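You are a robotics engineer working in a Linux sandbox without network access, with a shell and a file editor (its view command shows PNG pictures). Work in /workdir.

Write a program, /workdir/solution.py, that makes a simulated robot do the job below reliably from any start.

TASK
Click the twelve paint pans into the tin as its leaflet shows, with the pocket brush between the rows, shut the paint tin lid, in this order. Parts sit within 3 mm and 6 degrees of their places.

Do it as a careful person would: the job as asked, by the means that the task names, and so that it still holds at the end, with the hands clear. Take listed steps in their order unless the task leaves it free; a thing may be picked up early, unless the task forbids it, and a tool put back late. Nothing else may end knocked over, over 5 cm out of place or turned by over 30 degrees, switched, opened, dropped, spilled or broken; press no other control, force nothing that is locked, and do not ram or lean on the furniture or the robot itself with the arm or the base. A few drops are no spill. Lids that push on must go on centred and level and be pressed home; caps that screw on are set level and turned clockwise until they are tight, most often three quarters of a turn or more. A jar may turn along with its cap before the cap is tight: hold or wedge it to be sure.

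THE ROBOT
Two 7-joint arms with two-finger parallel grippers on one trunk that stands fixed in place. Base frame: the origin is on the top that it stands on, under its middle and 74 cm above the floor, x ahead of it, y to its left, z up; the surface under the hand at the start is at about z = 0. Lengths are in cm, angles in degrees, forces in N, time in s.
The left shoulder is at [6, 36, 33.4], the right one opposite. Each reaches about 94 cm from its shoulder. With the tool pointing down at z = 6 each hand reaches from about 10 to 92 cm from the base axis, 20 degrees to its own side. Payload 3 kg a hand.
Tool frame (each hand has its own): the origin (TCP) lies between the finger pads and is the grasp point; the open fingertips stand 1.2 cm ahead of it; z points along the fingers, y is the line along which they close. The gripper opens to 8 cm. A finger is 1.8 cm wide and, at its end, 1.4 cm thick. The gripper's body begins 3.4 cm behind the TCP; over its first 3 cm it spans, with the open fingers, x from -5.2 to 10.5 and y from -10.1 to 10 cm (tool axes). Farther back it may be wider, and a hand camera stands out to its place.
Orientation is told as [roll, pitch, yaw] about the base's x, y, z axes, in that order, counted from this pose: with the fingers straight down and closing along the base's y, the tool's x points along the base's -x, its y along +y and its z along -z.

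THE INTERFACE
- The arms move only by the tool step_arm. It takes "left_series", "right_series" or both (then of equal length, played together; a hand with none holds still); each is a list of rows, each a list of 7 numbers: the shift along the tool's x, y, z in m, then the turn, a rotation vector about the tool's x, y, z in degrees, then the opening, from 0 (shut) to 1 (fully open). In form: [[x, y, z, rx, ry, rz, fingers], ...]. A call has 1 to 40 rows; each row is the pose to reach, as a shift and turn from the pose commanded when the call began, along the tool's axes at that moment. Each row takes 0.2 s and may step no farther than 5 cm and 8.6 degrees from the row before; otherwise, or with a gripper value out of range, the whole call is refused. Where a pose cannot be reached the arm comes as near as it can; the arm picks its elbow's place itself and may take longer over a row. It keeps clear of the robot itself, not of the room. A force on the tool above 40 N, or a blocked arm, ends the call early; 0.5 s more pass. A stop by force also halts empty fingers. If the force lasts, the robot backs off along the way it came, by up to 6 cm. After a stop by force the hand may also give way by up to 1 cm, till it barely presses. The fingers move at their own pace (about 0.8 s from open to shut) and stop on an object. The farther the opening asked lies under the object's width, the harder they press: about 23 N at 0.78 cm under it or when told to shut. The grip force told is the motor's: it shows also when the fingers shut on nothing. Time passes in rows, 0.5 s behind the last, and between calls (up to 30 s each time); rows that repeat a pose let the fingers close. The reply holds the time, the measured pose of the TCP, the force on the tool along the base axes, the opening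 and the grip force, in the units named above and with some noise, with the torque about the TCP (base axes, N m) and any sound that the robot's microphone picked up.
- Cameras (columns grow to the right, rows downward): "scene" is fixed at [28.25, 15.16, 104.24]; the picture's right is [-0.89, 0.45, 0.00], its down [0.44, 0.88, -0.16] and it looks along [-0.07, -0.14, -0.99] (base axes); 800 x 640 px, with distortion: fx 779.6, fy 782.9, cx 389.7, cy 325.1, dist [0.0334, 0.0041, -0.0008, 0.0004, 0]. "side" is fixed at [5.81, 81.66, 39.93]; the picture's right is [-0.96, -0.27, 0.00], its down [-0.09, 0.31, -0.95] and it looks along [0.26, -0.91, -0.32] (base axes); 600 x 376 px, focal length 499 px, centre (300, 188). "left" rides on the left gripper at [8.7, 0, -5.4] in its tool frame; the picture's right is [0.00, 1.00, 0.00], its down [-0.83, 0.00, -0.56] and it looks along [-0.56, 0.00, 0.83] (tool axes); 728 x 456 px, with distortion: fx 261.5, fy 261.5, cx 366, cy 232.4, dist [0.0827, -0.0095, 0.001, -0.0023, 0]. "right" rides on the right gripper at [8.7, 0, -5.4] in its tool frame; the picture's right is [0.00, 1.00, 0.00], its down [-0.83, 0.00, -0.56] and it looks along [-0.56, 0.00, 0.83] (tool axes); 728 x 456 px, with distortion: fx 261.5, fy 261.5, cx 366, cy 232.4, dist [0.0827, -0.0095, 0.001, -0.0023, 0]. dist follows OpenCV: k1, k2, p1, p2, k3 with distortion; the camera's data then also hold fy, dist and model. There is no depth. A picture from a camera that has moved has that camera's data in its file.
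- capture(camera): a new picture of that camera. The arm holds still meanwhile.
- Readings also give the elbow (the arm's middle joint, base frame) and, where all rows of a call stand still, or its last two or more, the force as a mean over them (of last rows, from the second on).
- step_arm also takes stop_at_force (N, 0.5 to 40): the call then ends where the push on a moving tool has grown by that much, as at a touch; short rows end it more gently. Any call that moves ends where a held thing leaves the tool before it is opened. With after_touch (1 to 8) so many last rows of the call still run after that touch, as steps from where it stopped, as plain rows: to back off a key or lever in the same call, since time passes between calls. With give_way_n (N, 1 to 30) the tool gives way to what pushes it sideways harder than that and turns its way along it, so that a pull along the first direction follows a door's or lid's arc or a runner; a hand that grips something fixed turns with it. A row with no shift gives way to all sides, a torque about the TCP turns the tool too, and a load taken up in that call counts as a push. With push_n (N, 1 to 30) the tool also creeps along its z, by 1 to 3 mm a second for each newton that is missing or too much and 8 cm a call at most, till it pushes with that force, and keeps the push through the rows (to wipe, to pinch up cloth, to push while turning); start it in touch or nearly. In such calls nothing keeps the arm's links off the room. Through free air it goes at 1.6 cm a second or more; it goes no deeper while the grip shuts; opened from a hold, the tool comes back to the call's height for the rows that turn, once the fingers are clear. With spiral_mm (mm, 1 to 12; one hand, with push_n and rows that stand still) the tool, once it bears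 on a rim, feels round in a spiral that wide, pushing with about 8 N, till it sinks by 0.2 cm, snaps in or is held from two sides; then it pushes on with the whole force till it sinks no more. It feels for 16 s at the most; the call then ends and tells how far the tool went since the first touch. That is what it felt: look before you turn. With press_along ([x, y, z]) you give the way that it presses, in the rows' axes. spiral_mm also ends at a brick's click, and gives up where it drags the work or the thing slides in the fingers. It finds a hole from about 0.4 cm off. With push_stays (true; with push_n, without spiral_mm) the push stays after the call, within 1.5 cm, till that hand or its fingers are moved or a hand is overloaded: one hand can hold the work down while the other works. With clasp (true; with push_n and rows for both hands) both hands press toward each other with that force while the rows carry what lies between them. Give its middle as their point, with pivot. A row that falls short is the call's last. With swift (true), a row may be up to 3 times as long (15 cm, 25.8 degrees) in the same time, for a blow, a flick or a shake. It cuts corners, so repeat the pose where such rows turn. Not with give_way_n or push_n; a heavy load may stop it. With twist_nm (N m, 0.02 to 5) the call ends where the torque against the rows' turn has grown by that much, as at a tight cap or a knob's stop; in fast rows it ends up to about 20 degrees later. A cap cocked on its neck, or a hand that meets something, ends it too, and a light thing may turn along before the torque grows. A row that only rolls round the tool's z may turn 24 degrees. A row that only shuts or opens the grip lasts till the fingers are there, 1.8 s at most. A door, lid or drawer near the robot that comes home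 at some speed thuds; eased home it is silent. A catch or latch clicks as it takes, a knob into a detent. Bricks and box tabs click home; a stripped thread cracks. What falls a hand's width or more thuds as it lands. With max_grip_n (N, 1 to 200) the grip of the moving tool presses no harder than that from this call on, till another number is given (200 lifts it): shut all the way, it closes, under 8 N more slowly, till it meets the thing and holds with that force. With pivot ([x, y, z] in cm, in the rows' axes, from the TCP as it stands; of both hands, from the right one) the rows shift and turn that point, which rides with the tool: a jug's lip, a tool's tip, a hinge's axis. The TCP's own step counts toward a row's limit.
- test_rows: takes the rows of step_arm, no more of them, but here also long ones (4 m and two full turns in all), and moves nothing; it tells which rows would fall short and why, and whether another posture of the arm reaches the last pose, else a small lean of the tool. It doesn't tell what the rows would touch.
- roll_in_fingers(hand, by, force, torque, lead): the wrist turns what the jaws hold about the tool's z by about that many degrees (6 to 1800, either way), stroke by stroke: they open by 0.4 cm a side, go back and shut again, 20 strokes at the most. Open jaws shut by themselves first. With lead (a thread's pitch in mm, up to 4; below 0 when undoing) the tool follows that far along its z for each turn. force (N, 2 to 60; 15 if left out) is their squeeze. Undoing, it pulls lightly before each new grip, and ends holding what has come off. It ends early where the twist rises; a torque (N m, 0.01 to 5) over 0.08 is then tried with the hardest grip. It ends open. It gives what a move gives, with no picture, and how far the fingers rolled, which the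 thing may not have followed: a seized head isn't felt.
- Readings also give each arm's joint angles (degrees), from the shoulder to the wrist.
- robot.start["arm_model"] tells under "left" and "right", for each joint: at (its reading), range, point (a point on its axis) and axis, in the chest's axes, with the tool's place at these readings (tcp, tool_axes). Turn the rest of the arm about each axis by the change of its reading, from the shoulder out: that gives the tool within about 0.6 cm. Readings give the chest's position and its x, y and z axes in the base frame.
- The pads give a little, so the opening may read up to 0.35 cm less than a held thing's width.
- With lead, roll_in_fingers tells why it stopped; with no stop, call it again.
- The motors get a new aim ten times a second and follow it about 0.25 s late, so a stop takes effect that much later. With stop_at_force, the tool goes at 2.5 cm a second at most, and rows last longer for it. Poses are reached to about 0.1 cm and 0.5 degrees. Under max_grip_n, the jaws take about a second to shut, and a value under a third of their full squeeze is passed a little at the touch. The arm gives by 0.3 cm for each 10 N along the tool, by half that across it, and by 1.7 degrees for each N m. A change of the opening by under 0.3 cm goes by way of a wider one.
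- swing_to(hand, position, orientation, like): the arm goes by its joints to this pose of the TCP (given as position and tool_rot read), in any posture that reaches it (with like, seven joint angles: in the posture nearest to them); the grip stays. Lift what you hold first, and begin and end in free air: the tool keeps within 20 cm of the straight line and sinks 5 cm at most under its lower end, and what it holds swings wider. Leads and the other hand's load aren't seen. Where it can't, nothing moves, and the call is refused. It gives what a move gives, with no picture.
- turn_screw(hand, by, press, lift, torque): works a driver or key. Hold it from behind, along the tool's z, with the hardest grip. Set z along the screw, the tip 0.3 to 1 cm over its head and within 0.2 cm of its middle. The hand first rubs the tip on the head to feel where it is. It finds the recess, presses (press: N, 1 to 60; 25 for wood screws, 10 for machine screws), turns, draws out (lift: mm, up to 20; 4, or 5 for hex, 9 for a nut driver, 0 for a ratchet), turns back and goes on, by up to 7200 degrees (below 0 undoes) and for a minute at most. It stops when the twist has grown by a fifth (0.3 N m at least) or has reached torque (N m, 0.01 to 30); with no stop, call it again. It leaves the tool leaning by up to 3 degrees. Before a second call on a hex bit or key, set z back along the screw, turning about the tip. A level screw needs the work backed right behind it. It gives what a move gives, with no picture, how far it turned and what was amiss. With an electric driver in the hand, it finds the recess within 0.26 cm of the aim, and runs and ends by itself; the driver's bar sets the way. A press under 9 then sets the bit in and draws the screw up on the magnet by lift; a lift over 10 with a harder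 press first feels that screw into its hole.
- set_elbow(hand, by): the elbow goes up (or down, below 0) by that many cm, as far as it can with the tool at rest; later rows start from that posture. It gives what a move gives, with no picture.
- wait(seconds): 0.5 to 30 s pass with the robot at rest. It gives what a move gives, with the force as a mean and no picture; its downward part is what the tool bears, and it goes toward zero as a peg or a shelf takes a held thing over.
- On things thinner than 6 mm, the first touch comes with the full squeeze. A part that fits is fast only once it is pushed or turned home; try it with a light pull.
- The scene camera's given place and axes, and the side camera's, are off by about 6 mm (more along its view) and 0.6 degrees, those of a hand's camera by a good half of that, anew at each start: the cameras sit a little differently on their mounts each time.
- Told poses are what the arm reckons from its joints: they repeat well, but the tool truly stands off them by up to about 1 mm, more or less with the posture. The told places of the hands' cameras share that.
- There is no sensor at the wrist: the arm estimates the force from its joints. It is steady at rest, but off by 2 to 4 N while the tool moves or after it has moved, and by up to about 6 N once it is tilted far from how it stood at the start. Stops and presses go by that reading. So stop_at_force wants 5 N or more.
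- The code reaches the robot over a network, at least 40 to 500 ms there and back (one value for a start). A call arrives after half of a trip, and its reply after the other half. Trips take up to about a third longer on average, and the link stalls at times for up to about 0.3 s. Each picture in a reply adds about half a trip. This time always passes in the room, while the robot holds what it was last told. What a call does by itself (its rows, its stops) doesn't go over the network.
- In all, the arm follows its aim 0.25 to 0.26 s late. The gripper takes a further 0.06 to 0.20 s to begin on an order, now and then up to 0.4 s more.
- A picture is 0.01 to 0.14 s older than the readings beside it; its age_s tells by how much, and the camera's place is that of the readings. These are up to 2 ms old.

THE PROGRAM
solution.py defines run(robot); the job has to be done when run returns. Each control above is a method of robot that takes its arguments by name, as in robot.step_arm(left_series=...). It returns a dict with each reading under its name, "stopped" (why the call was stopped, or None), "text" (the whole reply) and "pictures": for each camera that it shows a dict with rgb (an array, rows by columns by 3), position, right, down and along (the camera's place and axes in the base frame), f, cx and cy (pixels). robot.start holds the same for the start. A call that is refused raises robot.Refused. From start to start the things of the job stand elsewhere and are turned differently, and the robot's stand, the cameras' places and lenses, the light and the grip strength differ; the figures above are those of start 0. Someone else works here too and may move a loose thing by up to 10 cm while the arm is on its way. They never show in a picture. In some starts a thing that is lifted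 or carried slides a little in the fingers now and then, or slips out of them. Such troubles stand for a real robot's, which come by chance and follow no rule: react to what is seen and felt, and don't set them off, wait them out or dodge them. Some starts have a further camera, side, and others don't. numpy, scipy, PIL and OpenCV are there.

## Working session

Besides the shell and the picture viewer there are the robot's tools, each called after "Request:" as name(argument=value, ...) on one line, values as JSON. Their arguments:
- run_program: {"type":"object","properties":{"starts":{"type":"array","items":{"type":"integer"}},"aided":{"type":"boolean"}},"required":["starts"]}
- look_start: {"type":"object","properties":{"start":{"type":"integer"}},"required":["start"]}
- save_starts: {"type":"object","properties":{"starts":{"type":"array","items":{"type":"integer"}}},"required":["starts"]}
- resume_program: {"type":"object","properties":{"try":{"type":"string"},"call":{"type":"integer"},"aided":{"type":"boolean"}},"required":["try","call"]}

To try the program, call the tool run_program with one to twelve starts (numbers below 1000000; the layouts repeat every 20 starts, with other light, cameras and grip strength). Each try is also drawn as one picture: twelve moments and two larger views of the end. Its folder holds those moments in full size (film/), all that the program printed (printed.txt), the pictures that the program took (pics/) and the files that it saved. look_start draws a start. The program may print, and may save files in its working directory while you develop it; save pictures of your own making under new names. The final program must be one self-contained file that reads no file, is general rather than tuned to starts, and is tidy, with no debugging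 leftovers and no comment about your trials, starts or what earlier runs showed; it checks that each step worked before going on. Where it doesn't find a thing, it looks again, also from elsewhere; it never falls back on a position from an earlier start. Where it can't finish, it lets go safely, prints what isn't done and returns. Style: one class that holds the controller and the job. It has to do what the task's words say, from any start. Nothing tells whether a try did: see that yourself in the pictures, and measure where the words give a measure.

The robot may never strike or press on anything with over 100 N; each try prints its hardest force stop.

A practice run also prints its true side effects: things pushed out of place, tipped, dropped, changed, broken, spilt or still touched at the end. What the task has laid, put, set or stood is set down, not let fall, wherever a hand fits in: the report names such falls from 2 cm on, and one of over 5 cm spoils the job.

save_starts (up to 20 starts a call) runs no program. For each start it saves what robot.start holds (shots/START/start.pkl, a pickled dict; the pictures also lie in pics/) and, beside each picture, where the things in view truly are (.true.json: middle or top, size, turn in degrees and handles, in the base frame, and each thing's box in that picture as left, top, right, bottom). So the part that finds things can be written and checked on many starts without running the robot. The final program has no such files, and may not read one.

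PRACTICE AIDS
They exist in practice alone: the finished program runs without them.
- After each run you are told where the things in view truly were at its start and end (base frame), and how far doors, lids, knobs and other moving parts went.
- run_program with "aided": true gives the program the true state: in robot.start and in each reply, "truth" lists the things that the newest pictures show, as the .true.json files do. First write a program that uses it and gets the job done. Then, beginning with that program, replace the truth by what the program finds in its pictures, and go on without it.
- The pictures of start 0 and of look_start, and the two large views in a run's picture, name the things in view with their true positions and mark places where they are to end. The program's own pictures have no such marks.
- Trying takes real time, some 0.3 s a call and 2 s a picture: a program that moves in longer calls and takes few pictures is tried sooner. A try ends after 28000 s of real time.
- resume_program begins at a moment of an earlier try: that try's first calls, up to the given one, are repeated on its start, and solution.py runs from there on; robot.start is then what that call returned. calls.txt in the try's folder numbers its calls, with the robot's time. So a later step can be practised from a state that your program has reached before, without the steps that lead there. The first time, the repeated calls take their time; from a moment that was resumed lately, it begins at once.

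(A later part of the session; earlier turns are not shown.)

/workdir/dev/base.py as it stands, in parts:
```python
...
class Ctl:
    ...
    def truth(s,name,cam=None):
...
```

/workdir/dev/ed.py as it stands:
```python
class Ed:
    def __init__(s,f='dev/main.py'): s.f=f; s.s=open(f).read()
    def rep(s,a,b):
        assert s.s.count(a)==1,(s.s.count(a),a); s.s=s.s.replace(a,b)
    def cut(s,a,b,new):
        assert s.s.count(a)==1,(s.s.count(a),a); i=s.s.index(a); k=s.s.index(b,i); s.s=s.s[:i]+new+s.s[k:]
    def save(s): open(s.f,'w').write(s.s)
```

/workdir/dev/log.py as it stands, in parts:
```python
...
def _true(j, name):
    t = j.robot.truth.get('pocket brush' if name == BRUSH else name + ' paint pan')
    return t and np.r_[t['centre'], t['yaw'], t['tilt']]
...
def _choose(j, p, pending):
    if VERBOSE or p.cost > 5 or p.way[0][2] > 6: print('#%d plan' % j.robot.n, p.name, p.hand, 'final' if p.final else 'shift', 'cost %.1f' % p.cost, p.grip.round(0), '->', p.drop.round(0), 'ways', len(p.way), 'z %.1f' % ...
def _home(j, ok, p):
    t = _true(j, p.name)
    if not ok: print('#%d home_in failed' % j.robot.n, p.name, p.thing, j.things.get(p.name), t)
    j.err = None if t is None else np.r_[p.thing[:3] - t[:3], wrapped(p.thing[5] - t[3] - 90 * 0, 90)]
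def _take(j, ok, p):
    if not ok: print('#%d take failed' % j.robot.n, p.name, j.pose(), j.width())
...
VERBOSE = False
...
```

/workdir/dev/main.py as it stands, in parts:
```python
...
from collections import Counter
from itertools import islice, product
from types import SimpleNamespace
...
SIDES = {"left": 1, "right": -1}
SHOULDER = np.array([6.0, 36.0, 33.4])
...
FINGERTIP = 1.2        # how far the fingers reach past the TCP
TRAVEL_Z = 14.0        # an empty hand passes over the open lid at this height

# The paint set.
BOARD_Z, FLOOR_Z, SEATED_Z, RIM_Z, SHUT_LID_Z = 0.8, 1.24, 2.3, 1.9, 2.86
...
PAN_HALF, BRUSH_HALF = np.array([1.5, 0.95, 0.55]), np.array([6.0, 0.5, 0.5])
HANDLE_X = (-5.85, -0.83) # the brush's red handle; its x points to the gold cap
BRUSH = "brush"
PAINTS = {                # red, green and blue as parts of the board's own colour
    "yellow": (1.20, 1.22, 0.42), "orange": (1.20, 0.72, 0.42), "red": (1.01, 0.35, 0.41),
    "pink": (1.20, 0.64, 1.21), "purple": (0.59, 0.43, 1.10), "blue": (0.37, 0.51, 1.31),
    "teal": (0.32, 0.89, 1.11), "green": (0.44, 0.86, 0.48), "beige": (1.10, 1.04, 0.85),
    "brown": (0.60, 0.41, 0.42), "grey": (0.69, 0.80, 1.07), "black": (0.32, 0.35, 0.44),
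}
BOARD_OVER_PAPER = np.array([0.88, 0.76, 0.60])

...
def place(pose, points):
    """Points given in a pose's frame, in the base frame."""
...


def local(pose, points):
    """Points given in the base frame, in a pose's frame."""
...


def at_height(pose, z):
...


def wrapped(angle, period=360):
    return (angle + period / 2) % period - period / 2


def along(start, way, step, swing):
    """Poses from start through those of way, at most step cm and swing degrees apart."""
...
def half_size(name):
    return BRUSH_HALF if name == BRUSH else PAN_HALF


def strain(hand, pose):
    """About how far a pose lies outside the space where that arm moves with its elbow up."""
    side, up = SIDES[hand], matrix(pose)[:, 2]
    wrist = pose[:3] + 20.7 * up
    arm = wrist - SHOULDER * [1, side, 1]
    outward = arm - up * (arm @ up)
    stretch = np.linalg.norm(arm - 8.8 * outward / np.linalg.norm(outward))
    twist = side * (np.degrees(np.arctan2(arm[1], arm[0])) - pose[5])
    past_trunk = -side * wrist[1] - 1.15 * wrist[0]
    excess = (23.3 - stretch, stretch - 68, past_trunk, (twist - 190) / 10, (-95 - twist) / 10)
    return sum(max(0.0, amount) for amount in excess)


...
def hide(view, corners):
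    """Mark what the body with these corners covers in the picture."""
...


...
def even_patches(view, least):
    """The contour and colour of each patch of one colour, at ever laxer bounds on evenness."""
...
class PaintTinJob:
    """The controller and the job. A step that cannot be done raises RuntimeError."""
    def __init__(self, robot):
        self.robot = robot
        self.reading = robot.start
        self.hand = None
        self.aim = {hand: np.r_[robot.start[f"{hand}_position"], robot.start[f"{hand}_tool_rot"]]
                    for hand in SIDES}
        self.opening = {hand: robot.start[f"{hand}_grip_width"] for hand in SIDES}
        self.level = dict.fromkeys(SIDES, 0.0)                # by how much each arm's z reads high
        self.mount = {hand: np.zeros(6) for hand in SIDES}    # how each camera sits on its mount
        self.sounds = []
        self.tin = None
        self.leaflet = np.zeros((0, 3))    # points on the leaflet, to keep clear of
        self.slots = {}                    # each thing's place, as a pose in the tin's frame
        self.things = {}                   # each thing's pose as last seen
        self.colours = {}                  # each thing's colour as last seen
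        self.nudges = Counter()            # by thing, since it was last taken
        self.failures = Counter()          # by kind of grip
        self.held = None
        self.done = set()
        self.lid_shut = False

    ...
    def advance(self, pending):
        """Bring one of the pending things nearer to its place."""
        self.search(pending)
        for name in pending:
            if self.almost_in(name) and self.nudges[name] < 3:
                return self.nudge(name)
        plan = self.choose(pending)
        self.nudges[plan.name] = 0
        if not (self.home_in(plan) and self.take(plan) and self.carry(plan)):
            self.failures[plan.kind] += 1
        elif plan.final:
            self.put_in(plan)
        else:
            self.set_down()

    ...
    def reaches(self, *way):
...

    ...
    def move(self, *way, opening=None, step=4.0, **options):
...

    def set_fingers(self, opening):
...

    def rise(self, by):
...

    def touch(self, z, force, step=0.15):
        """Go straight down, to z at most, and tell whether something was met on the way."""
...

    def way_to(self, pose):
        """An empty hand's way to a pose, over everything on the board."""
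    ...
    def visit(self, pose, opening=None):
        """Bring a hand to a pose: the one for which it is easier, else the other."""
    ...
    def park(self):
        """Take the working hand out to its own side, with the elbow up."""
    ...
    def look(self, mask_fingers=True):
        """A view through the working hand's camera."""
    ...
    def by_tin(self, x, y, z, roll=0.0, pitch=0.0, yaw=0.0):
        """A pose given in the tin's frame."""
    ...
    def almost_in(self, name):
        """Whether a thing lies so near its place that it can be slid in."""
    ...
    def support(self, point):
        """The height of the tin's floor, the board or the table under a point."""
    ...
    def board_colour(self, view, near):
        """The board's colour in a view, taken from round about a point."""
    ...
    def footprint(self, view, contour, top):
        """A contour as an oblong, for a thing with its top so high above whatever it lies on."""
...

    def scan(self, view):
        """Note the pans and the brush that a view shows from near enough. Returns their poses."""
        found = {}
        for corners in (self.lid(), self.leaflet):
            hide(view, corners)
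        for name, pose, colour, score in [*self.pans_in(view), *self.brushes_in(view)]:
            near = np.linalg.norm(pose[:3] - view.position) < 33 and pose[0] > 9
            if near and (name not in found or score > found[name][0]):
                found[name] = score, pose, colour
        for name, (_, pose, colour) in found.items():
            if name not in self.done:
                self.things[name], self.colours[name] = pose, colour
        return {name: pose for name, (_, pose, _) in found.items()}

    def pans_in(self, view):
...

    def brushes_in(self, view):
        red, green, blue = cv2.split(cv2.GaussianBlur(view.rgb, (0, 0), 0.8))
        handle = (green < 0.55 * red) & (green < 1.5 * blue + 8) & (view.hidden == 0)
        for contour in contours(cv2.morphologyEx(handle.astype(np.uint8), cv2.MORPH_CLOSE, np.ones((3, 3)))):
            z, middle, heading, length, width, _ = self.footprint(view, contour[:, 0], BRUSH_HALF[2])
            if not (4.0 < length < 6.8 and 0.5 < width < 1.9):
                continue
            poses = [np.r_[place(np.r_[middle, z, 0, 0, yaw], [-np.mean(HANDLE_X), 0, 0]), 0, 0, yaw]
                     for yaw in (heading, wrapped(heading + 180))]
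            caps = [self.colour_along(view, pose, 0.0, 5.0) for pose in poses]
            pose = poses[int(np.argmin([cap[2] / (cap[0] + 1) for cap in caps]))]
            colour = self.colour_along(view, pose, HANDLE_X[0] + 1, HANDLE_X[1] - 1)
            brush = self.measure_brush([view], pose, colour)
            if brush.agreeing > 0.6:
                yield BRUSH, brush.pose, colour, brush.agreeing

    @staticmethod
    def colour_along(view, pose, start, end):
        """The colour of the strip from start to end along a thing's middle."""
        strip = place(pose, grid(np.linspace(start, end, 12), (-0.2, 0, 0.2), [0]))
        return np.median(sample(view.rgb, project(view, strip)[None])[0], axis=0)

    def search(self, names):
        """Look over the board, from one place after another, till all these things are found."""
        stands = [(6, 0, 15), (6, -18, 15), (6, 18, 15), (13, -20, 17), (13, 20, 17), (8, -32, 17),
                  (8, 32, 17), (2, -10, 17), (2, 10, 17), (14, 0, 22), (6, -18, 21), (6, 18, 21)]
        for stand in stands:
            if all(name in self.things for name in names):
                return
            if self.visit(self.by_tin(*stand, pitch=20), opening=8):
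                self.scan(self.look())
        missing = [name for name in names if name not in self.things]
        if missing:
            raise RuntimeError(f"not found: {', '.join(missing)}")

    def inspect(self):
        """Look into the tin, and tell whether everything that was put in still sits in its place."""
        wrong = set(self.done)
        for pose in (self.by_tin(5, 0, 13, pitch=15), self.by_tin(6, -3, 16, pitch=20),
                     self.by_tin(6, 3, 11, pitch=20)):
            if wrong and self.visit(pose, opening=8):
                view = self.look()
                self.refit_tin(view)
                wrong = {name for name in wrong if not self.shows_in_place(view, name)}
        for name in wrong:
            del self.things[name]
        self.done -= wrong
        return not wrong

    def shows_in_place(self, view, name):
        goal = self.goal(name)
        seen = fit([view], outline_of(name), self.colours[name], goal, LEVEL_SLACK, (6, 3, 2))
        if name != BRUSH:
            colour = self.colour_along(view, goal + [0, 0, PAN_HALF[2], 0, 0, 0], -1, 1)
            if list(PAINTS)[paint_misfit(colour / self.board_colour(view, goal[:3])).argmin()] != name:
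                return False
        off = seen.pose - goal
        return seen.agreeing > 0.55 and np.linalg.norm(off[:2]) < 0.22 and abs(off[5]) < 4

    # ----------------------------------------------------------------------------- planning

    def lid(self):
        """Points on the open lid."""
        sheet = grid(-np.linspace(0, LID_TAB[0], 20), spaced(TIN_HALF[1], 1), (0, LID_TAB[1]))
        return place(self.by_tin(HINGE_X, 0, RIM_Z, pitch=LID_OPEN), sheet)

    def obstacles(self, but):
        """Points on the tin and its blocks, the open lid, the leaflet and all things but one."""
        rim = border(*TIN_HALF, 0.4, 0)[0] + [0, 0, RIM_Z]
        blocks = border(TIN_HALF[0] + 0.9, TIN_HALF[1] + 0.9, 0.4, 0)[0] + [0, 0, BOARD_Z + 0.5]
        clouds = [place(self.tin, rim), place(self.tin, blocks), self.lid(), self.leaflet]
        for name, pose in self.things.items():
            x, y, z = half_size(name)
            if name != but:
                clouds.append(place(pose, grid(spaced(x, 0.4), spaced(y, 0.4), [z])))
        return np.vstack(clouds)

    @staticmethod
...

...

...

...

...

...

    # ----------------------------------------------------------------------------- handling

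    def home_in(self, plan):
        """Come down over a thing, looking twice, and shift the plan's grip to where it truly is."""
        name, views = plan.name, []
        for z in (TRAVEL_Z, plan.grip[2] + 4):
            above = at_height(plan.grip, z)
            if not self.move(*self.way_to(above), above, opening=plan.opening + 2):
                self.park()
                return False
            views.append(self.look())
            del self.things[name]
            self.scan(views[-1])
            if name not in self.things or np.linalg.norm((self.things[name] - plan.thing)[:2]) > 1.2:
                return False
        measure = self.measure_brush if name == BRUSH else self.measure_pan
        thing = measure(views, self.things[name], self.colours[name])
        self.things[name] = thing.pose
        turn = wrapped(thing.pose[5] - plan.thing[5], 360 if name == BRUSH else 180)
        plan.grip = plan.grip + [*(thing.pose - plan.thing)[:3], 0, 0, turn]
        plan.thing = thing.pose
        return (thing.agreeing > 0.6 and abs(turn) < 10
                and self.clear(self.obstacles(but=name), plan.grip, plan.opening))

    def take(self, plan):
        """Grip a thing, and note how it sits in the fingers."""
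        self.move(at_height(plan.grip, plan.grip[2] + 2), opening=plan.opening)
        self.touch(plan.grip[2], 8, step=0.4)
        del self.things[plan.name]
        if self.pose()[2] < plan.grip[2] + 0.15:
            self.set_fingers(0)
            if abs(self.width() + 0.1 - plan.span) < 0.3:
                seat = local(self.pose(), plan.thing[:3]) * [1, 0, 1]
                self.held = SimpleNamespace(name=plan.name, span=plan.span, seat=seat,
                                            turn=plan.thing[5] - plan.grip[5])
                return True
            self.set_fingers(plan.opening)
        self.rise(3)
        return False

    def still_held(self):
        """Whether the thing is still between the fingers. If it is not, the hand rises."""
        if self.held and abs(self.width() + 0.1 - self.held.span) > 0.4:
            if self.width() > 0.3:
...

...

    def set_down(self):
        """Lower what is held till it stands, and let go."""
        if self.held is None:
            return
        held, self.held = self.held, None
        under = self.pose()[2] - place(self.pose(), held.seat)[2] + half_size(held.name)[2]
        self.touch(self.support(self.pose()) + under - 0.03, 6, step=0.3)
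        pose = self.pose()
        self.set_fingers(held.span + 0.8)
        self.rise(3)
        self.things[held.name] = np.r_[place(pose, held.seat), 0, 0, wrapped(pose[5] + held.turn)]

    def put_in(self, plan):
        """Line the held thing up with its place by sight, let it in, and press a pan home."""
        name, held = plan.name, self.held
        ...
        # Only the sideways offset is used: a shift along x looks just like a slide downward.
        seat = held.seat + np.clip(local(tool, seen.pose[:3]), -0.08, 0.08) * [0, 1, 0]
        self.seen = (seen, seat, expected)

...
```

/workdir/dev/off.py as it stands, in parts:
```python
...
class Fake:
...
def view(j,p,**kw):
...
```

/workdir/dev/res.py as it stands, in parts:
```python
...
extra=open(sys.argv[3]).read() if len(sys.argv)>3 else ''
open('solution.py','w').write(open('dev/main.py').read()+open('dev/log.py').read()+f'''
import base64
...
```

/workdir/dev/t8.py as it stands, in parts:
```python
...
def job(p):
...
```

```bash
cd /workdir && cp dev/main.py dev/main_v1.py && cat > /tmp/e.py <<'E'
import sys; sys.path.insert(0,'dev')
from ed import Ed
e=Ed()
e.rep('''BRUSH = "brush"
''','''BRUSH = "brush"
OVERTURNED = {            # half sizes of a pan that shows no paint from above
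    "pan upside down": PAN_HALF, "pan on its side": PAN_HALF[[0, 2, 1]], "pan on end": PAN_HALF[[1, 2, 0]],
}
''')
e.rep('''    return BRUSH_HALF if name == BRUSH else PAN_HALF
''','''    return BRUSH_HALF if name == BRUSH else OVERTURNED.get(name, PAN_HALF)
''')
e.rep('''def wrapped(angle''','''def backed(pose, by):
    """A hand's pose drawn back along its fingers."""
    return np.r_[place(pose, [0, 0, by]), pose[3:]]


def wrapped(angle''')
e.rep('''    wrist = pose[:3] + 20.7 * up
    arm = wrist - SHOULDER * [1, side, 1]
''','''    arm = pose[:3] + 20.7 * up - SHOULDER * [1, side, 1]
''')
e.rep('''    past_trunk = -side * wrist[1] - 1.15 * wrist[0]
''','''    past_trunk = (pose[:3] + 9 * up) @ [-1.15, -side, 0]
''')
e.rep('''TRAVEL_Z = 14.0        # an empty hand passes over the open lid at this height
''','''TRAVEL_Z = 14.0        # an empty hand passes over the open lid at this height
STANDOFF = 11.7        # a hand comes in to a grip along its fingers from this far
''')
e.cut('''    @staticmethod
    def clear(obstacles''','''    # ----------------------------------------------------------------------------- handling''','''    @staticmethod
    def clear(obstacles, pose, opening, load=None):
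        """Whether the hand, with the box of a load under its fingers, keeps off the obstacles."""
        gap = opening / 2
        boxes = [((-7, -7, 14), (7, 7, 27)),
                 ((-12, -10.5, 3.0), (5.6, 10.5, 14)),
                 ((-2.2, -gap - 3.5, 1.0), (2.2, gap + 3.5, 3.4)),
                 ((-1.05, -gap - 1.6, -FINGERTIP - 0.02), (1.05, gap + 1.6, 1.0))]
        if load is not None:
            boxes.append(((-load[0], -load[1], -load[2]), (load[0], load[1], 0)))
        points = local(pose, obstacles)
        return not any(((points > low) & (points < high)).all(1).any() for low, high in boxes)

    def grips(self, name, pose, quarters, pitches=(0,), skews=(0,), heights=(0.22, 0.7, 0.92)):
        """Ways to take a thing, with the fingertips at the given heights over its underside.

        The hand is turned against the thing by quarter turns and by a skew, which the closing
        fingers take out.
        """
        half = half_size(name)
        shifts, heights = ((0, 1.6, -1.6), (0.3,)) if name == BRUSH else ((0,), heights)
        for hand, quarter, pitch, skew, shift, height in product(
                SIDES, quarters, pitches, skews, shifts, heights):
            tilt, slant = np.radians(np.abs([pitch, skew]))
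            z = height - half[2] + FINGERTIP * np.cos(tilt) + 0.9 * np.sin(tilt)
            heading = np.r_[pose[:3], 0, 0, pose[5]]
            grip = np.r_[place(heading, [shift, 0, z]), 0, pitch, pose[5] + 90 * quarter + skew]
            hard = max(strain(hand, grip), strain(hand, backed(grip, STANDOFF)))
            if hard > 6:
                continue
            span, length = 2 * half[1 - quarter % 2], 2 * half[quarter % 2]
            kind = name, hand, round(grip[5] / 20) % 18, pitch, shift
            cost = (3 * hard + 14 * (height - heights[0]) + abs(pitch) / 15 + abs(skew) / 10 + abs(shift)
                    + 2 * (hand != self.hand) + 2.5 * self.failures[kind])
            for room, extra in ((2.0, 0), (1.2, 1)) if name in OVERTURNED else ((1.2, 0), (0.6, 3)):
                yield SimpleNamespace(
                    name=name, hand=hand, kind=kind, thing=pose, grip=grip.copy(), turn=-90 * quarter,
                    span=span, opening=span * np.cos(slant) + length * np.sin(slant) + room,
                    drop=None, final=False, cost=cost + extra)

    def direct_plans(self, name, pose):
        """Plans that take a thing from a pose straight to its place, or roll an overturned pan on."""
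        if name in OVERTURNED:
            for plan in self.grips(name, pose, (-3, -1, 1, 3), pitches=(48, -28), heights=(0.22,)):
                plan.drop = np.r_[plan.grip[:4], 48 - 28 - plan.grip[4], plan.grip[5]]
                plan.cost += 3 * strain(plan.hand, plan.drop) - abs(plan.grip[4]) / 13
                yield plan
            return
        goal = self.goal(name)
        for plan in self.grips(name, pose, (-2, 0, 2, -4, 4)):
            if name == BRUSH:
                # The wrist leans away from the lid, and the fingers stay above the pans.
                yaw = wrapped(goal[5] - plan.turn)
                plan.drop = np.r_[goal[:2], SEATED_Z + FINGERTIP + 0.3, -7 * np.sign(yaw), 0, yaw]
                plan.grip[3] = -5 * np.sign(yaw)
            else:
                plan.drop = at_height(goal, SEATED_Z + FINGERTIP + 0.1)
            plan.final = True
            plan.cost += 3 * strain(plan.hand, plan.drop) + abs(plan.drop[5] - plan.grip[5]) / 200
            yield plan

    def shifting_plans(self, name):
        """Plans that first move a thing to a better spot, for one that is hard to get at."""
        quarters = (-2, 0, 2) if name == BRUSH else range(-3, 4)
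        skews = (0,) if name == BRUSH else (0, -25, 25)
        return self.grips(name, self.things[name], quarters, (0, 20, 35, 48, -15, -28), skews, (0.22, 0.7))

    def free_spots(self, name):
        """Poses on the board where a thing has room, and from which the next step is easy."""
        obstacles = self.obstacles(but=name)
        half = half_size(name)
        for x, y, yaw in product((6, 3, 0, -3), (-26, -22, -18, -14, 14, 18, 22, 26), range(-150, 181, 30)):
            spot = self.by_tin(x, y, BOARD_Z + half[2], yaw=yaw)
            if (np.abs(local(spot, obstacles)) < half + [1.2, 2.5, 1.5]).all(1).any():
                continue
            if any(plan.cost < 2.9 and self.clear(obstacles, plan.grip, plan.opening)
                   and (plan.final or self.clear(obstacles, plan.drop, plan.opening))
                   for plan in self.direct_plans(name, spot)):
                yield spot

    def drops(self, plan, spots, obstacles):
        """The hand's poses for leaving a thing at one of the spots, the easiest first."""
        options = []
        for spot in spots:
            shift, turn = spot[:3] - plan.thing[:3], wrapped(spot[5] - plan.turn - plan.grip[5])
            drop = plan.grip + [*shift, 0, 0, turn]
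            if np.linalg.norm(shift) > 3 or abs(wrapped(spot[5] - plan.thing[5])) > 20:
                options.append((3 * strain(plan.hand, drop) + np.linalg.norm(shift) / 8 + abs(turn) / 60, drop))
        options.sort(key=lambda option: option[0])
        return (drop for _, drop in options if self.clear(obstacles, drop, plan.opening))

    def routes(self, plan, drop, obstacles):
        """Free ways from a plan's grip to above a drop, the lowest first."""
        half = half_size(plan.name)
        under = plan.grip[2] - plan.thing[2] + half[2]
        overhang = np.linalg.norm((plan.grip - plan.thing)[:2])
        load = (half[0] + overhang + 0.4, max(half[1], plan.span / 2) + 0.4, under + 0.2)
        x, y, _ = local(self.tin, plan.grip[:3])
        middle = (y + local(self.tin, drop[:3])[1]) / 2
        for extra in (0, 2, 5, 9):
            z = max(SEATED_Z + 0.8 + under, plan.grip[2] + 0.8) + extra
            start, end = at_height(plan.grip, z), at_height(drop, z)
            ways = [[start, end]]
            for turns, via_x, via_y in product(([end], [start], [start, end]), (x, 0, -3), (y, middle)):
                corner = place(self.tin, [via_x, via_y, z])
                ways.append([start, *(np.r_[corner, turned[3:]] for turned in turns), end])
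            limit = max(strain(plan.hand, start), strain(plan.hand, end)) + 1
            for way in ways:
                if all(strain(plan.hand, pose) < limit and self.clear(obstacles, pose, plan.span, load)
                       for pose in along(start, way, 1.5, 8)):
                    yield way
                    break

    def choose(self, pending):
        """The best plan for any pending thing that keeps clear of the others and is in reach."""
        obstacles = {name: self.obstacles(but=name) for name in pending}
        spots = cache(lambda name: list(self.free_spots(name)))
        direct = [plan for name in pending for plan in self.direct_plans(name, self.things[name])]
        refused = set()
        for plans in ((plan for plan in direct if plan.cost < 6.5),
                      (plan for name in pending for plan in self.shifting_plans(name)),
                      (plan for plan in direct if plan.cost >= 6.5)):
            for plan in sorted(plans, key=lambda plan: plan.cost):
                around, key = obstacles[plan.name], (plan.kind, round(plan.grip[5] / 100))
                if key in refused or not all(self.clear(around, backed(plan.grip, by), plan.opening)
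                                             for by in (0, 2, 4, 7, STANDOFF)):
                    continue
                drops = [plan.drop] if plan.drop is not None else self.drops(plan, spots(plan.name), around)
                for drop in islice(drops, 2):
                    for way in islice(self.routes(plan, drop, around), 2):
                        self.use(plan.hand)
                        if self.reaches(*self.way_to(backed(plan.grip, STANDOFF)), plan.grip, *way, drop):
                            plan.drop, plan.way = drop, way
                            return plan
                        refused.add(key)
        raise RuntimeError(f"no way to take: {', '.join(pending)}")

''')
e.rep("from itertools import","from functools import cache\nfrom itertools import")
e.cut('''        name, views = plan.name, []''','''    def still_held(self):''','''        name, views = plan.name, []
        far, near = backed(plan.grip, STANDOFF), backed(plan.grip, 4)
        for way in (self.way_to(far), [near]):
            if not self.move(*way, way[-1], opening=min(plan.opening + 2, 8)):
                self.park()
                return False
            views.append(self.look())
            del self.things[name]
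            self.scan(views[-1], overturned=name in OVERTURNED)
            if name not in self.things or np.linalg.norm((self.things[name] - plan.thing)[:2]) > 1.2:
                return False
        if name not in OVERTURNED:
            measure = self.measure_brush if name == BRUSH else self.measure_pan
            thing = measure(views, self.things[name], self.colours[name])
            if thing.agreeing < 0.6:
                return False
            self.things[name] = thing.pose
        pose = self.things[name]
        turn = wrapped(pose[5] - plan.thing[5], 360 if name == BRUSH else 180)
        plan.grip = plan.grip + [*(pose - plan.thing)[:3], 0, 0, turn]
        plan.thing = pose
        return abs(turn) < 10 and self.clear(self.obstacles(but=name), plan.grip, plan.opening - 0.2)

    def take(self, plan):
        """Grip a thing, and note how it sits in the fingers."""
        self.move(backed(plan.grip, 2), opening=plan.opening)
        self.move(plan.grip, step=0.4, stop_at_force=8)
        del self.things[plan.name]
        if self.pose()[2] < plan.grip[2] + (0.15 if plan.final else 0.4):
            self.set_fingers(0)
            if abs(self.width() + 0.1 - plan.span) < 0.3:
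                seat = local(self.pose(), plan.thing[:3]) * [1, 0, 1]
                self.held = SimpleNamespace(name=plan.name, span=plan.span, seat=seat, turn=plan.turn)
                return True
            self.set_fingers(plan.opening)
        self.move(backed(self.aim[self.hand], 4))
        return False

''')
e.cut('''    def set_down(self):''','''    def put_in(self, plan):''','''    def set_down(self):
        """Lower what is held till it stands, and let go."""
        if self.held is None:
            return
        held, self.held = self.held, None
        self.touch(self.support(self.pose()) + FINGERTIP, 6, step=0.3)
        pose = self.pose()
        self.set_fingers(held.span + 0.8)
        self.move(backed(self.aim[self.hand], 4))
        self.last_at = place(pose, held.seat)
        if held.name not in OVERTURNED:
            self.things[held.name] = np.r_[self.last_at, 0, 0, wrapped(pose[5] + held.turn)]

''')
e.rep('''            self.held = None
            self.rise(3)
        return self.held is not None''','''            self.held, self.last_at = None, self.pose()[:3]
            self.rise(3)
        return self.held is not None''')
e.rep('''        self.held = None
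        self.done = set()''','''        self.held = None
        self.last_at = None                # where a thing last left the fingers
        self.done = set()''')
e.rep('''        seat = held.seat + np.clip(local(tool, seen.pose[:3]), -0.08, 0.08) * [0, 1, 0]
''','''        self.sideways[self.hand].append(np.clip(local(tool, seen.pose[:3])[1], -0.15, 0.15))
        seat = held.seat + [0, np.median(self.sideways[self.hand]), 0]
''')
e.rep('''        self.sounds = []
''','''        self.sideways = {hand: [] for hand in SIDES}          # how far off centre held things appear
        self.sounds = []
''')
e.rep('''        self.held = None
        self.set_fingers(held.span + 0.7)''','''        self.held, self.last_at = None, goal[:3]
        self.set_fingers(held.span + 0.7)''')
# scan with overturned pans
e.rep('''    def scan(self, view):''','''    def scan(self, view, overturned=False):''')
e.rep('''        for name, pose, colour, score in [*self.pans_in(view), *self.brushes_in(view)]:''','''        for name, pose, colour, score in [*self.pans_in(view), *self.brushes_in(view),
                                          *(self.overturned_in(view) if overturned else ())]:''')
e.rep('''    def brushes_in(self, view):''','''    def overturned_in(self, view):
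        """White faces of a pan's size."""
        for contour, colour in even_patches(view, 40):
            for name, half in OVERTURNED.items():
                z, middle, heading, length, width, fill = self.footprint(view, contour, 2 * half[2])
                misfit = np.hypot(length / 2 / half[0] - 0.94, width / 2 / half[1] - 0.94)
                if misfit < 0.22 and fill > 0.8:
                    pose = np.r_[middle, z - half[2], 0, 0, heading]
                    if (colour / self.board_colour(view, pose[:3]) > WHITE).all():
                        yield name, pose, colour, -misfit

    def brushes_in(self, view):''')
e.rep('''BOARD_OVER_PAPER =''','''WHITE = (1.0, 1.25, 1.65) # a bare face of a pan is paler than this
BOARD_OVER_PAPER =''')
e.cut('''    def search(self, names):''','''    def inspect(self):''','''    def search(self, names):
        """Look over the board, from one place after another, till these things are found.

        Returns the names to work on next: these, or that of an overturned pan.
        """
        stands = [(6, 0, 15), (6, -18, 15), (6, 18, 15), (13, -20, 17), (13, 20, 17), (8, -32, 17),
                  (8, 32, 17), (2, -10, 17), (2, 10, 17), (14, 0, 22), (6, -18, 21), (6, 18, 21)]
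        if self.last_at is not None:
            x, y, _ = local(self.tin, self.last_at)
            stands = [(x + 6, y, 14), *sorted(stands, key=lambda stand: abs(stand[1] - y))]
        for stand in [*stands, None]:
            missing = [name for name in names if name not in self.things]
            overturned = [name for name in OVERTURNED if name in self.things]
            if not missing:
                for name in overturned:
                    del self.things[name]
                return names
            if overturned and (len(missing) == 1 or stand is None):
                return overturned[:1]
            if stand and self.visit(self.by_tin(*stand, pitch=20), opening=8):
                self.scan(self.look(), overturned=self.last_at is not None)
        raise RuntimeError(f"not found: {', '.join(missing)}")

''')
e.rep('''        self.search(pending)
        for name in pending:
            if self.almost_in(name)''','''        pending = self.search(pending)
        for name in pending:
            if name in self.slots and self.almost_in(name)''')
e.save()
e=Ed('dev/log.py')
e.rep("t = j.robot.truth.get('pocket brush' if name == BRUSH else name + ' paint pan')","if name in OVERTURNED: return [(n[:4], t['centre'], t['yaw'], t['tilt']) for n, t in j.robot.truth.items() if 'pan' in n and t['tilt'] > 10]\n    t = j.robot.truth.get('pocket brush' if name == BRUSH else name + ' paint pan')")
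e.cut("    j.err = None","def _take","")
e.rep("if VERBOSE or p.cost > 5 or p.way[0][2] > 6:","if VERBOSE or p.cost > 6 or p.way[0][2] > 6 or p.name in OVERTURNED:")
e.save()
E
python /tmp/e.py && cat > dev/t7.py <<'E'
from t8 import *
class R(Fake):
    pass
def mk(p):
    p['rgb']=cv2.imdecode(p['png'],1)
    j=PaintTinJob(Fake()); j.__dict__.update(pickle.loads(p['state'])); return j
S=load('runs/017_start25'); p=S[-1]; j=job(p); j.held=None
del j.things['red']
def use(h): j.hand=h
j.use=use; j.reaches=lambda *w: True
t=time.time(); pl=j.choose(['grey']); print(time.time()-t,pl)
S=load('runs/017_start24')
for p in S:
    if p['n']>204:
        j=job(p); v=view(j,p); 
        for c in (j.lid(), j.leaflet): hide(v,c)
        print(p['n'],[(n,q[[0,1,2,5]],(c/j.board_colour(v,q[:3])).round(2),round(s,2)) for n,q,c,s in j.overturned_in(v)][:2])
        if p['n']==207:
            j.scan(v,True); j.use=lambda h: setattr(j,'hand',h); j.reaches=lambda *w: True
            t=time.time(); pl=j.choose(['pan upside down']); print(time.time()-t,pl)
E
python dev/t7.py
```

```text
Traceback (most recent call last):
  File "/workdir/dev/t7.py", line 8, in <module>
    del j.things['red']
        ~~~~~~~~^^^^^^^
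KeyError: 'red'
```

```bash
cd /workdir && sed -i "s/^del j.things\['red'\]//" dev/t7.py && python dev/t7.py; python --version
```

```text
0.9257128238677979 namespace(name='grey', hand='left', kind=('grey', 'left', 1, 48, 0), thing=array([ 18.53, -30.43,   1.35,   0.  ,   0.  , -75.47]), grip=array([ 18.53, -30.43,   2.49,   0.  ,  48.  ,  14.53]), turn=-90, span=np.float64(3.0), opening=np.float64(4.2), drop=array([ 22.53, -25.47,   2.49,   0.  ,  48.  ,  -0.06]), final=False, cost=np.float64(3.2023978513720737), way=[array([ 18.53, -30.43,   4.79,   0.  ,  48.  ,  14.53]), array([ 22.53, -25.47,   4.79,   0.  ,  48.  ,  -0.06])])
207 [('pan upside down', array([ 28.05,   7.64,   1.35, -29.1 ]), array([1.21, 1.39, 1.74], dtype=float32), np.float64(-0.06)), ('pan upside down', array([ 28.05,   7.63,   1.35, -29.21]), array([1.21, 1.39, 1.74], dtype=float32), np.float64(-0.04))]
Python 3.13.15Traceback (most recent call last):
  File "/workdir/dev/t7.py", line 20, in <module>
    t=time.time(); pl=j.choose(['pan upside down']); print(time.time()-t,pl)
                      ~~~~~~~~^^^^^^^^^^^^^^^^^^^^^
  File "/workdir/dev/main.py", line 928, in choose
    raise RuntimeError(f"no way to take: {', '.join(pending)}")
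RuntimeError: no way to take: pan upside down
```

```bash
cd /workdir && ls runs/020_start1/pics runs/020_start1/film | head -30; python - <<'E'
import cv2,numpy as np,glob
f=sorted(glob.glob('runs/020_start1/film/*'))
im=[cv2.imread(x) for x in f[3:12:2]]
print([i.shape for i in im])
cv2.imwrite('/tmp/a.png',np.vstack([np.hstack(im[:2]),np.hstack(im[2:4])]))
E
```

```text
runs/020_start1/film:
00_0s.png
01_11s.png
02_30s.png
03_43s.png
04_57s.png
05_64s.png
06_86s.png
07_101s.png
08_114s.png
09_135s.png
10_146s.png
11_156s.png

runs/020_start1/pics:
000_left.json
000_left.png
000_right.json
000_right.png
000_scene.json
000_scene.png
000_side.json
000_side.png
039_scene.json
039_scene.png
083_scene.json
083_scene.png
[(400, 640, 3), (400, 640, 3), (400, 640, 3), (400, 640, 3), (400, 640, 3)]
```

View /tmp/a.png

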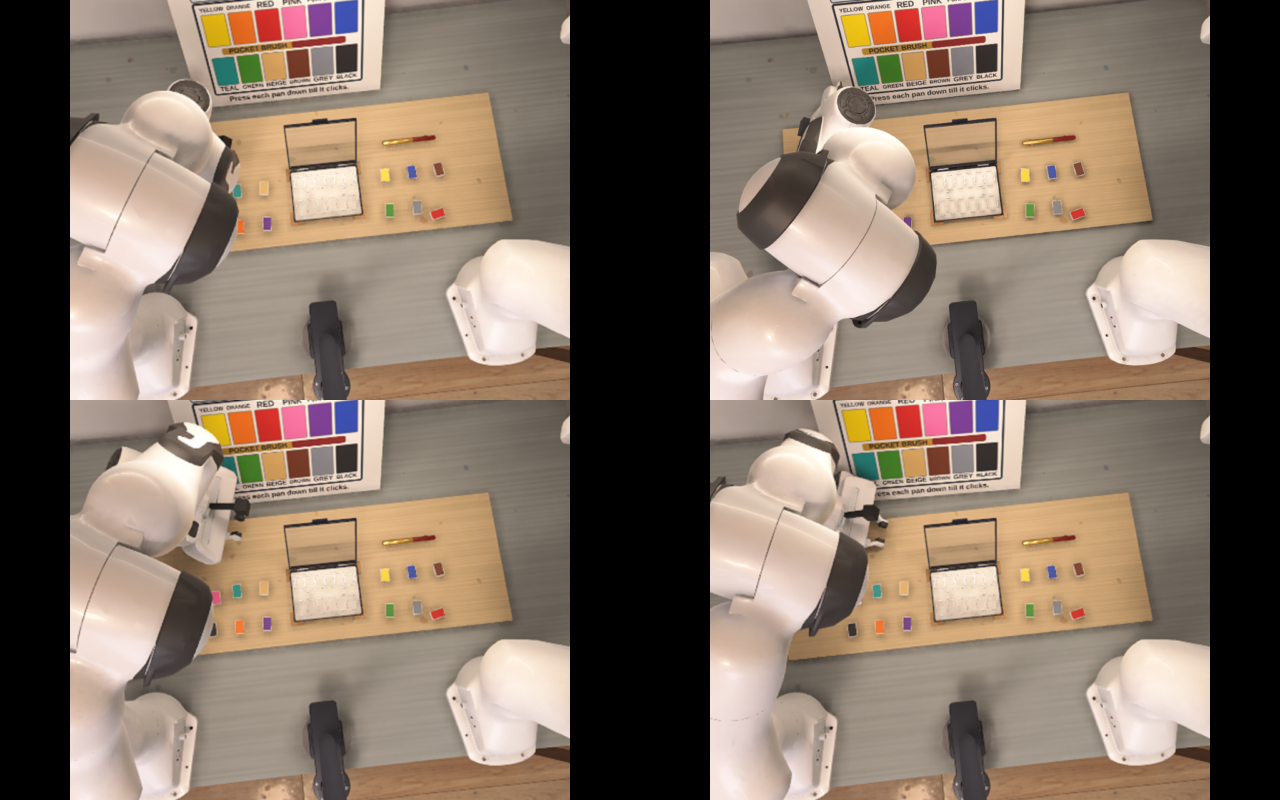

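```bash
cd /workdir && cat > /tmp/e.py <<'E'
import sys; sys.path.insert(0,'dev')
from ed import Ed
e=Ed()
e.rep('''        boxes = [((-7, -7, 14), (7, 7, 27)),
                 ((-12, -10.5, 3.0), (5.6, 10.5, 14)),
                 ((-2.2, -gap - 3.5, 1.0), (2.2, gap + 3.5, 3.4)),
                 ((-1.05, -gap - 1.6, -FINGERTIP - 0.02), (1.05, gap + 1.6, 1.0))]
''','''        boxes = [((-7, -7, 14), (7, 7, 27)),                                          # wrist
                 ((-11.5, -4, 3.2), (0, 4, 14)),                                      # camera
                 ((-5.0, -10.5, 3.0), (5.6, 10.5, 14)),                               # body
                 ((-2.2, -gap - 3.5, 1.0), (2.2, gap + 3.5, 3.4)),                    # knuckles
                 ((-1.05, -gap - 1.6, -FINGERTIP - 0.02), (1.05, gap + 1.6, 1.0))]    # fingers
''')
e.cut('''    def free_spots(self, name):''','''    def drops(self''','''    def free_spots(self, name):
        """Poses on the board where a thing has room: if possible those with an easy next step."""
        obstacles = self.obstacles(but=name)
        half = half_size(name)
        spots = [self.by_tin(x, y, BOARD_Z + half[2], yaw=yaw) for x, y, yaw in
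                 product((6, 3, 0, -3), (-26, -22, -18, -14, 14, 18, 22, 26), range(-150, 181, 30))]
        roomy = [spot for spot in spots
                 if not (np.abs(local(spot, obstacles)) < half + [1.2, 2.5, 1.5]).all(1).any()]
        return [spot for spot in roomy if any(
            plan.cost < 2.9 and self.clear(obstacles, plan.grip, plan.opening)
            and (plan.final or self.clear(obstacles, plan.drop, plan.opening))
            for plan in self.direct_plans(name, spot))] or roomy

''')
e.rep("spots = cache(lambda name: list(self.free_spots(name)))","spots = cache(self.free_spots)")
e.cut('''    def search(self, names):''','''    def inspect(self):''','''    def search(self, names):
        """Look over the board, from one place after another, till these things are found.

        Returns the names to work on next. A pan that has fallen and lies overturned comes first
        if it is in the tin, else last, when there is room to roll it over.
        """
        stands = [(6, 0, 15), (6, -18, 15), (6, 18, 15), (13, -20, 17), (13, 20, 17), (8, -32, 17),
                  (8, 32, 17), (2, -10, 17), (2, 10, 17), (14, 0, 22), (6, -18, 21), (6, 18, 21)]
        if self.last_at is not None:
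            x, y, _ = local(self.tin, self.last_at)
            stands = [(x + 6, y, 14), *sorted(stands, key=lambda stand: abs(stand[1] - y))]
        for stand in stands:
            if sum(name in self.things for name in [*names, *OVERTURNED]) >= len(names):
                break
            if self.visit(self.by_tin(*stand, pitch=20), opening=8):
                self.scan(self.look(), overturned=self.last_at is not None)
        found = [name for name in names if name in self.things]
        overturned = [name for name in OVERTURNED if name in self.things]
        if len(found) == len(names):
            for name in overturned:
                del self.things[name]
            return names
        if not overturned:
            raise RuntimeError("not found: " + ", ".join(name for name in names if name not in found))
        in_tin = [name for name in overturned if self.support(self.things[name]) == FLOOR_Z]
        return in_tin or found or overturned

''')
e.save()
E
python /tmp/e.py && python dev/t7.py 2>&1 | tail -5
```

```text
231 [('pan upside down', array([ 28.08,   7.53,   1.35, -29.35]), array([1.16, 1.34, 1.69], dtype=float32), np.float64(-0.07)), ('pan upside down', array([ 28.07,   7.53,   1.35, -29.27]), array([1.16, 1.34, 1.69], dtype=float32), np.float64(-0.05))]
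234 [('pan on end', array([32.59, -3.01,  2.74, -0.33]), array([1.18, 1.48, 1.91], dtype=float32), np.float64(-0.19)), ('pan upside down', array([ 28.08,   7.53,   1.35, -29.54]), array([1.2 , 1.36, 1.69], dtype=float32), np.float64(-0.04))]
237 [('pan upside down', array([ 28.08,   7.49,   1.35, -29.17]), array([1.2 , 1.37, 1.74], dtype=float32), np.float64(-0.07)), ('pan upside down', array([ 28.08,   7.5 ,   1.35, -29.15]), array([1.2 , 1.37, 1.74], dtype=float32), np.float64(-0.05))]
240 [('pan upside down', array([ 28.05,   7.54,   1.35, -30.57]), array([1.11, 1.34, 1.7 ], dtype=float32), np.float64(-0.09)), ('pan upside down', array([ 28.05,   7.53,   1.35, -30.22]), array([1.11, 1.34, 1.7 ], dtype=float32), np.float64(-0.06))]
243 [('pan upside down', array([ 28.06,   7.53,   1.35, -27.96]), array([1.18, 1.34, 1.68], dtype=float32), np.float64(-0.08)), ('pan upside down', array([ 28.07,   7.53,   1.35, -29.17]), array([1.18, 1.34, 1.68], dtype=float32), np.float64(-0.06))]
```

```bash
cd /workdir && sed -i 's/^WHITE = (1.0, 1.25, 1.65)/WHITE = (0.95, 1.1, 1.45)/' dev/main.py && cat dev/main.py dev/log.py > solution.py && python dev/t7.py 2>&1 | sed -n 3p | cut -c1-600
```

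```text
0.03186988830566406 namespace(name='pan upside down', hand='left', kind=('pan upside down', 'left', 12, -28, 0), thing=array([ 28.06,   7.64,   1.35,   0.  ,   0.  , -29.45]), grip=array([  28.06,    7.64,    2.5 ,    0.  ,  -28.  , -119.45]), turn=90, span=np.float64(3.0), opening=np.float64(5.0), drop=array([  28.06,    7.64,    2.5 ,    0.  ,   48.  , -119.45]), final=False, cost=np.float64(-0.28717948717948705), way=[array([  28.06,    7.64,    4.8 ,    0.  ,  -28.  , -119.45]), array([  28.06,    7.64,    4.8 ,    0.  ,   48.  , -119.45])])
```

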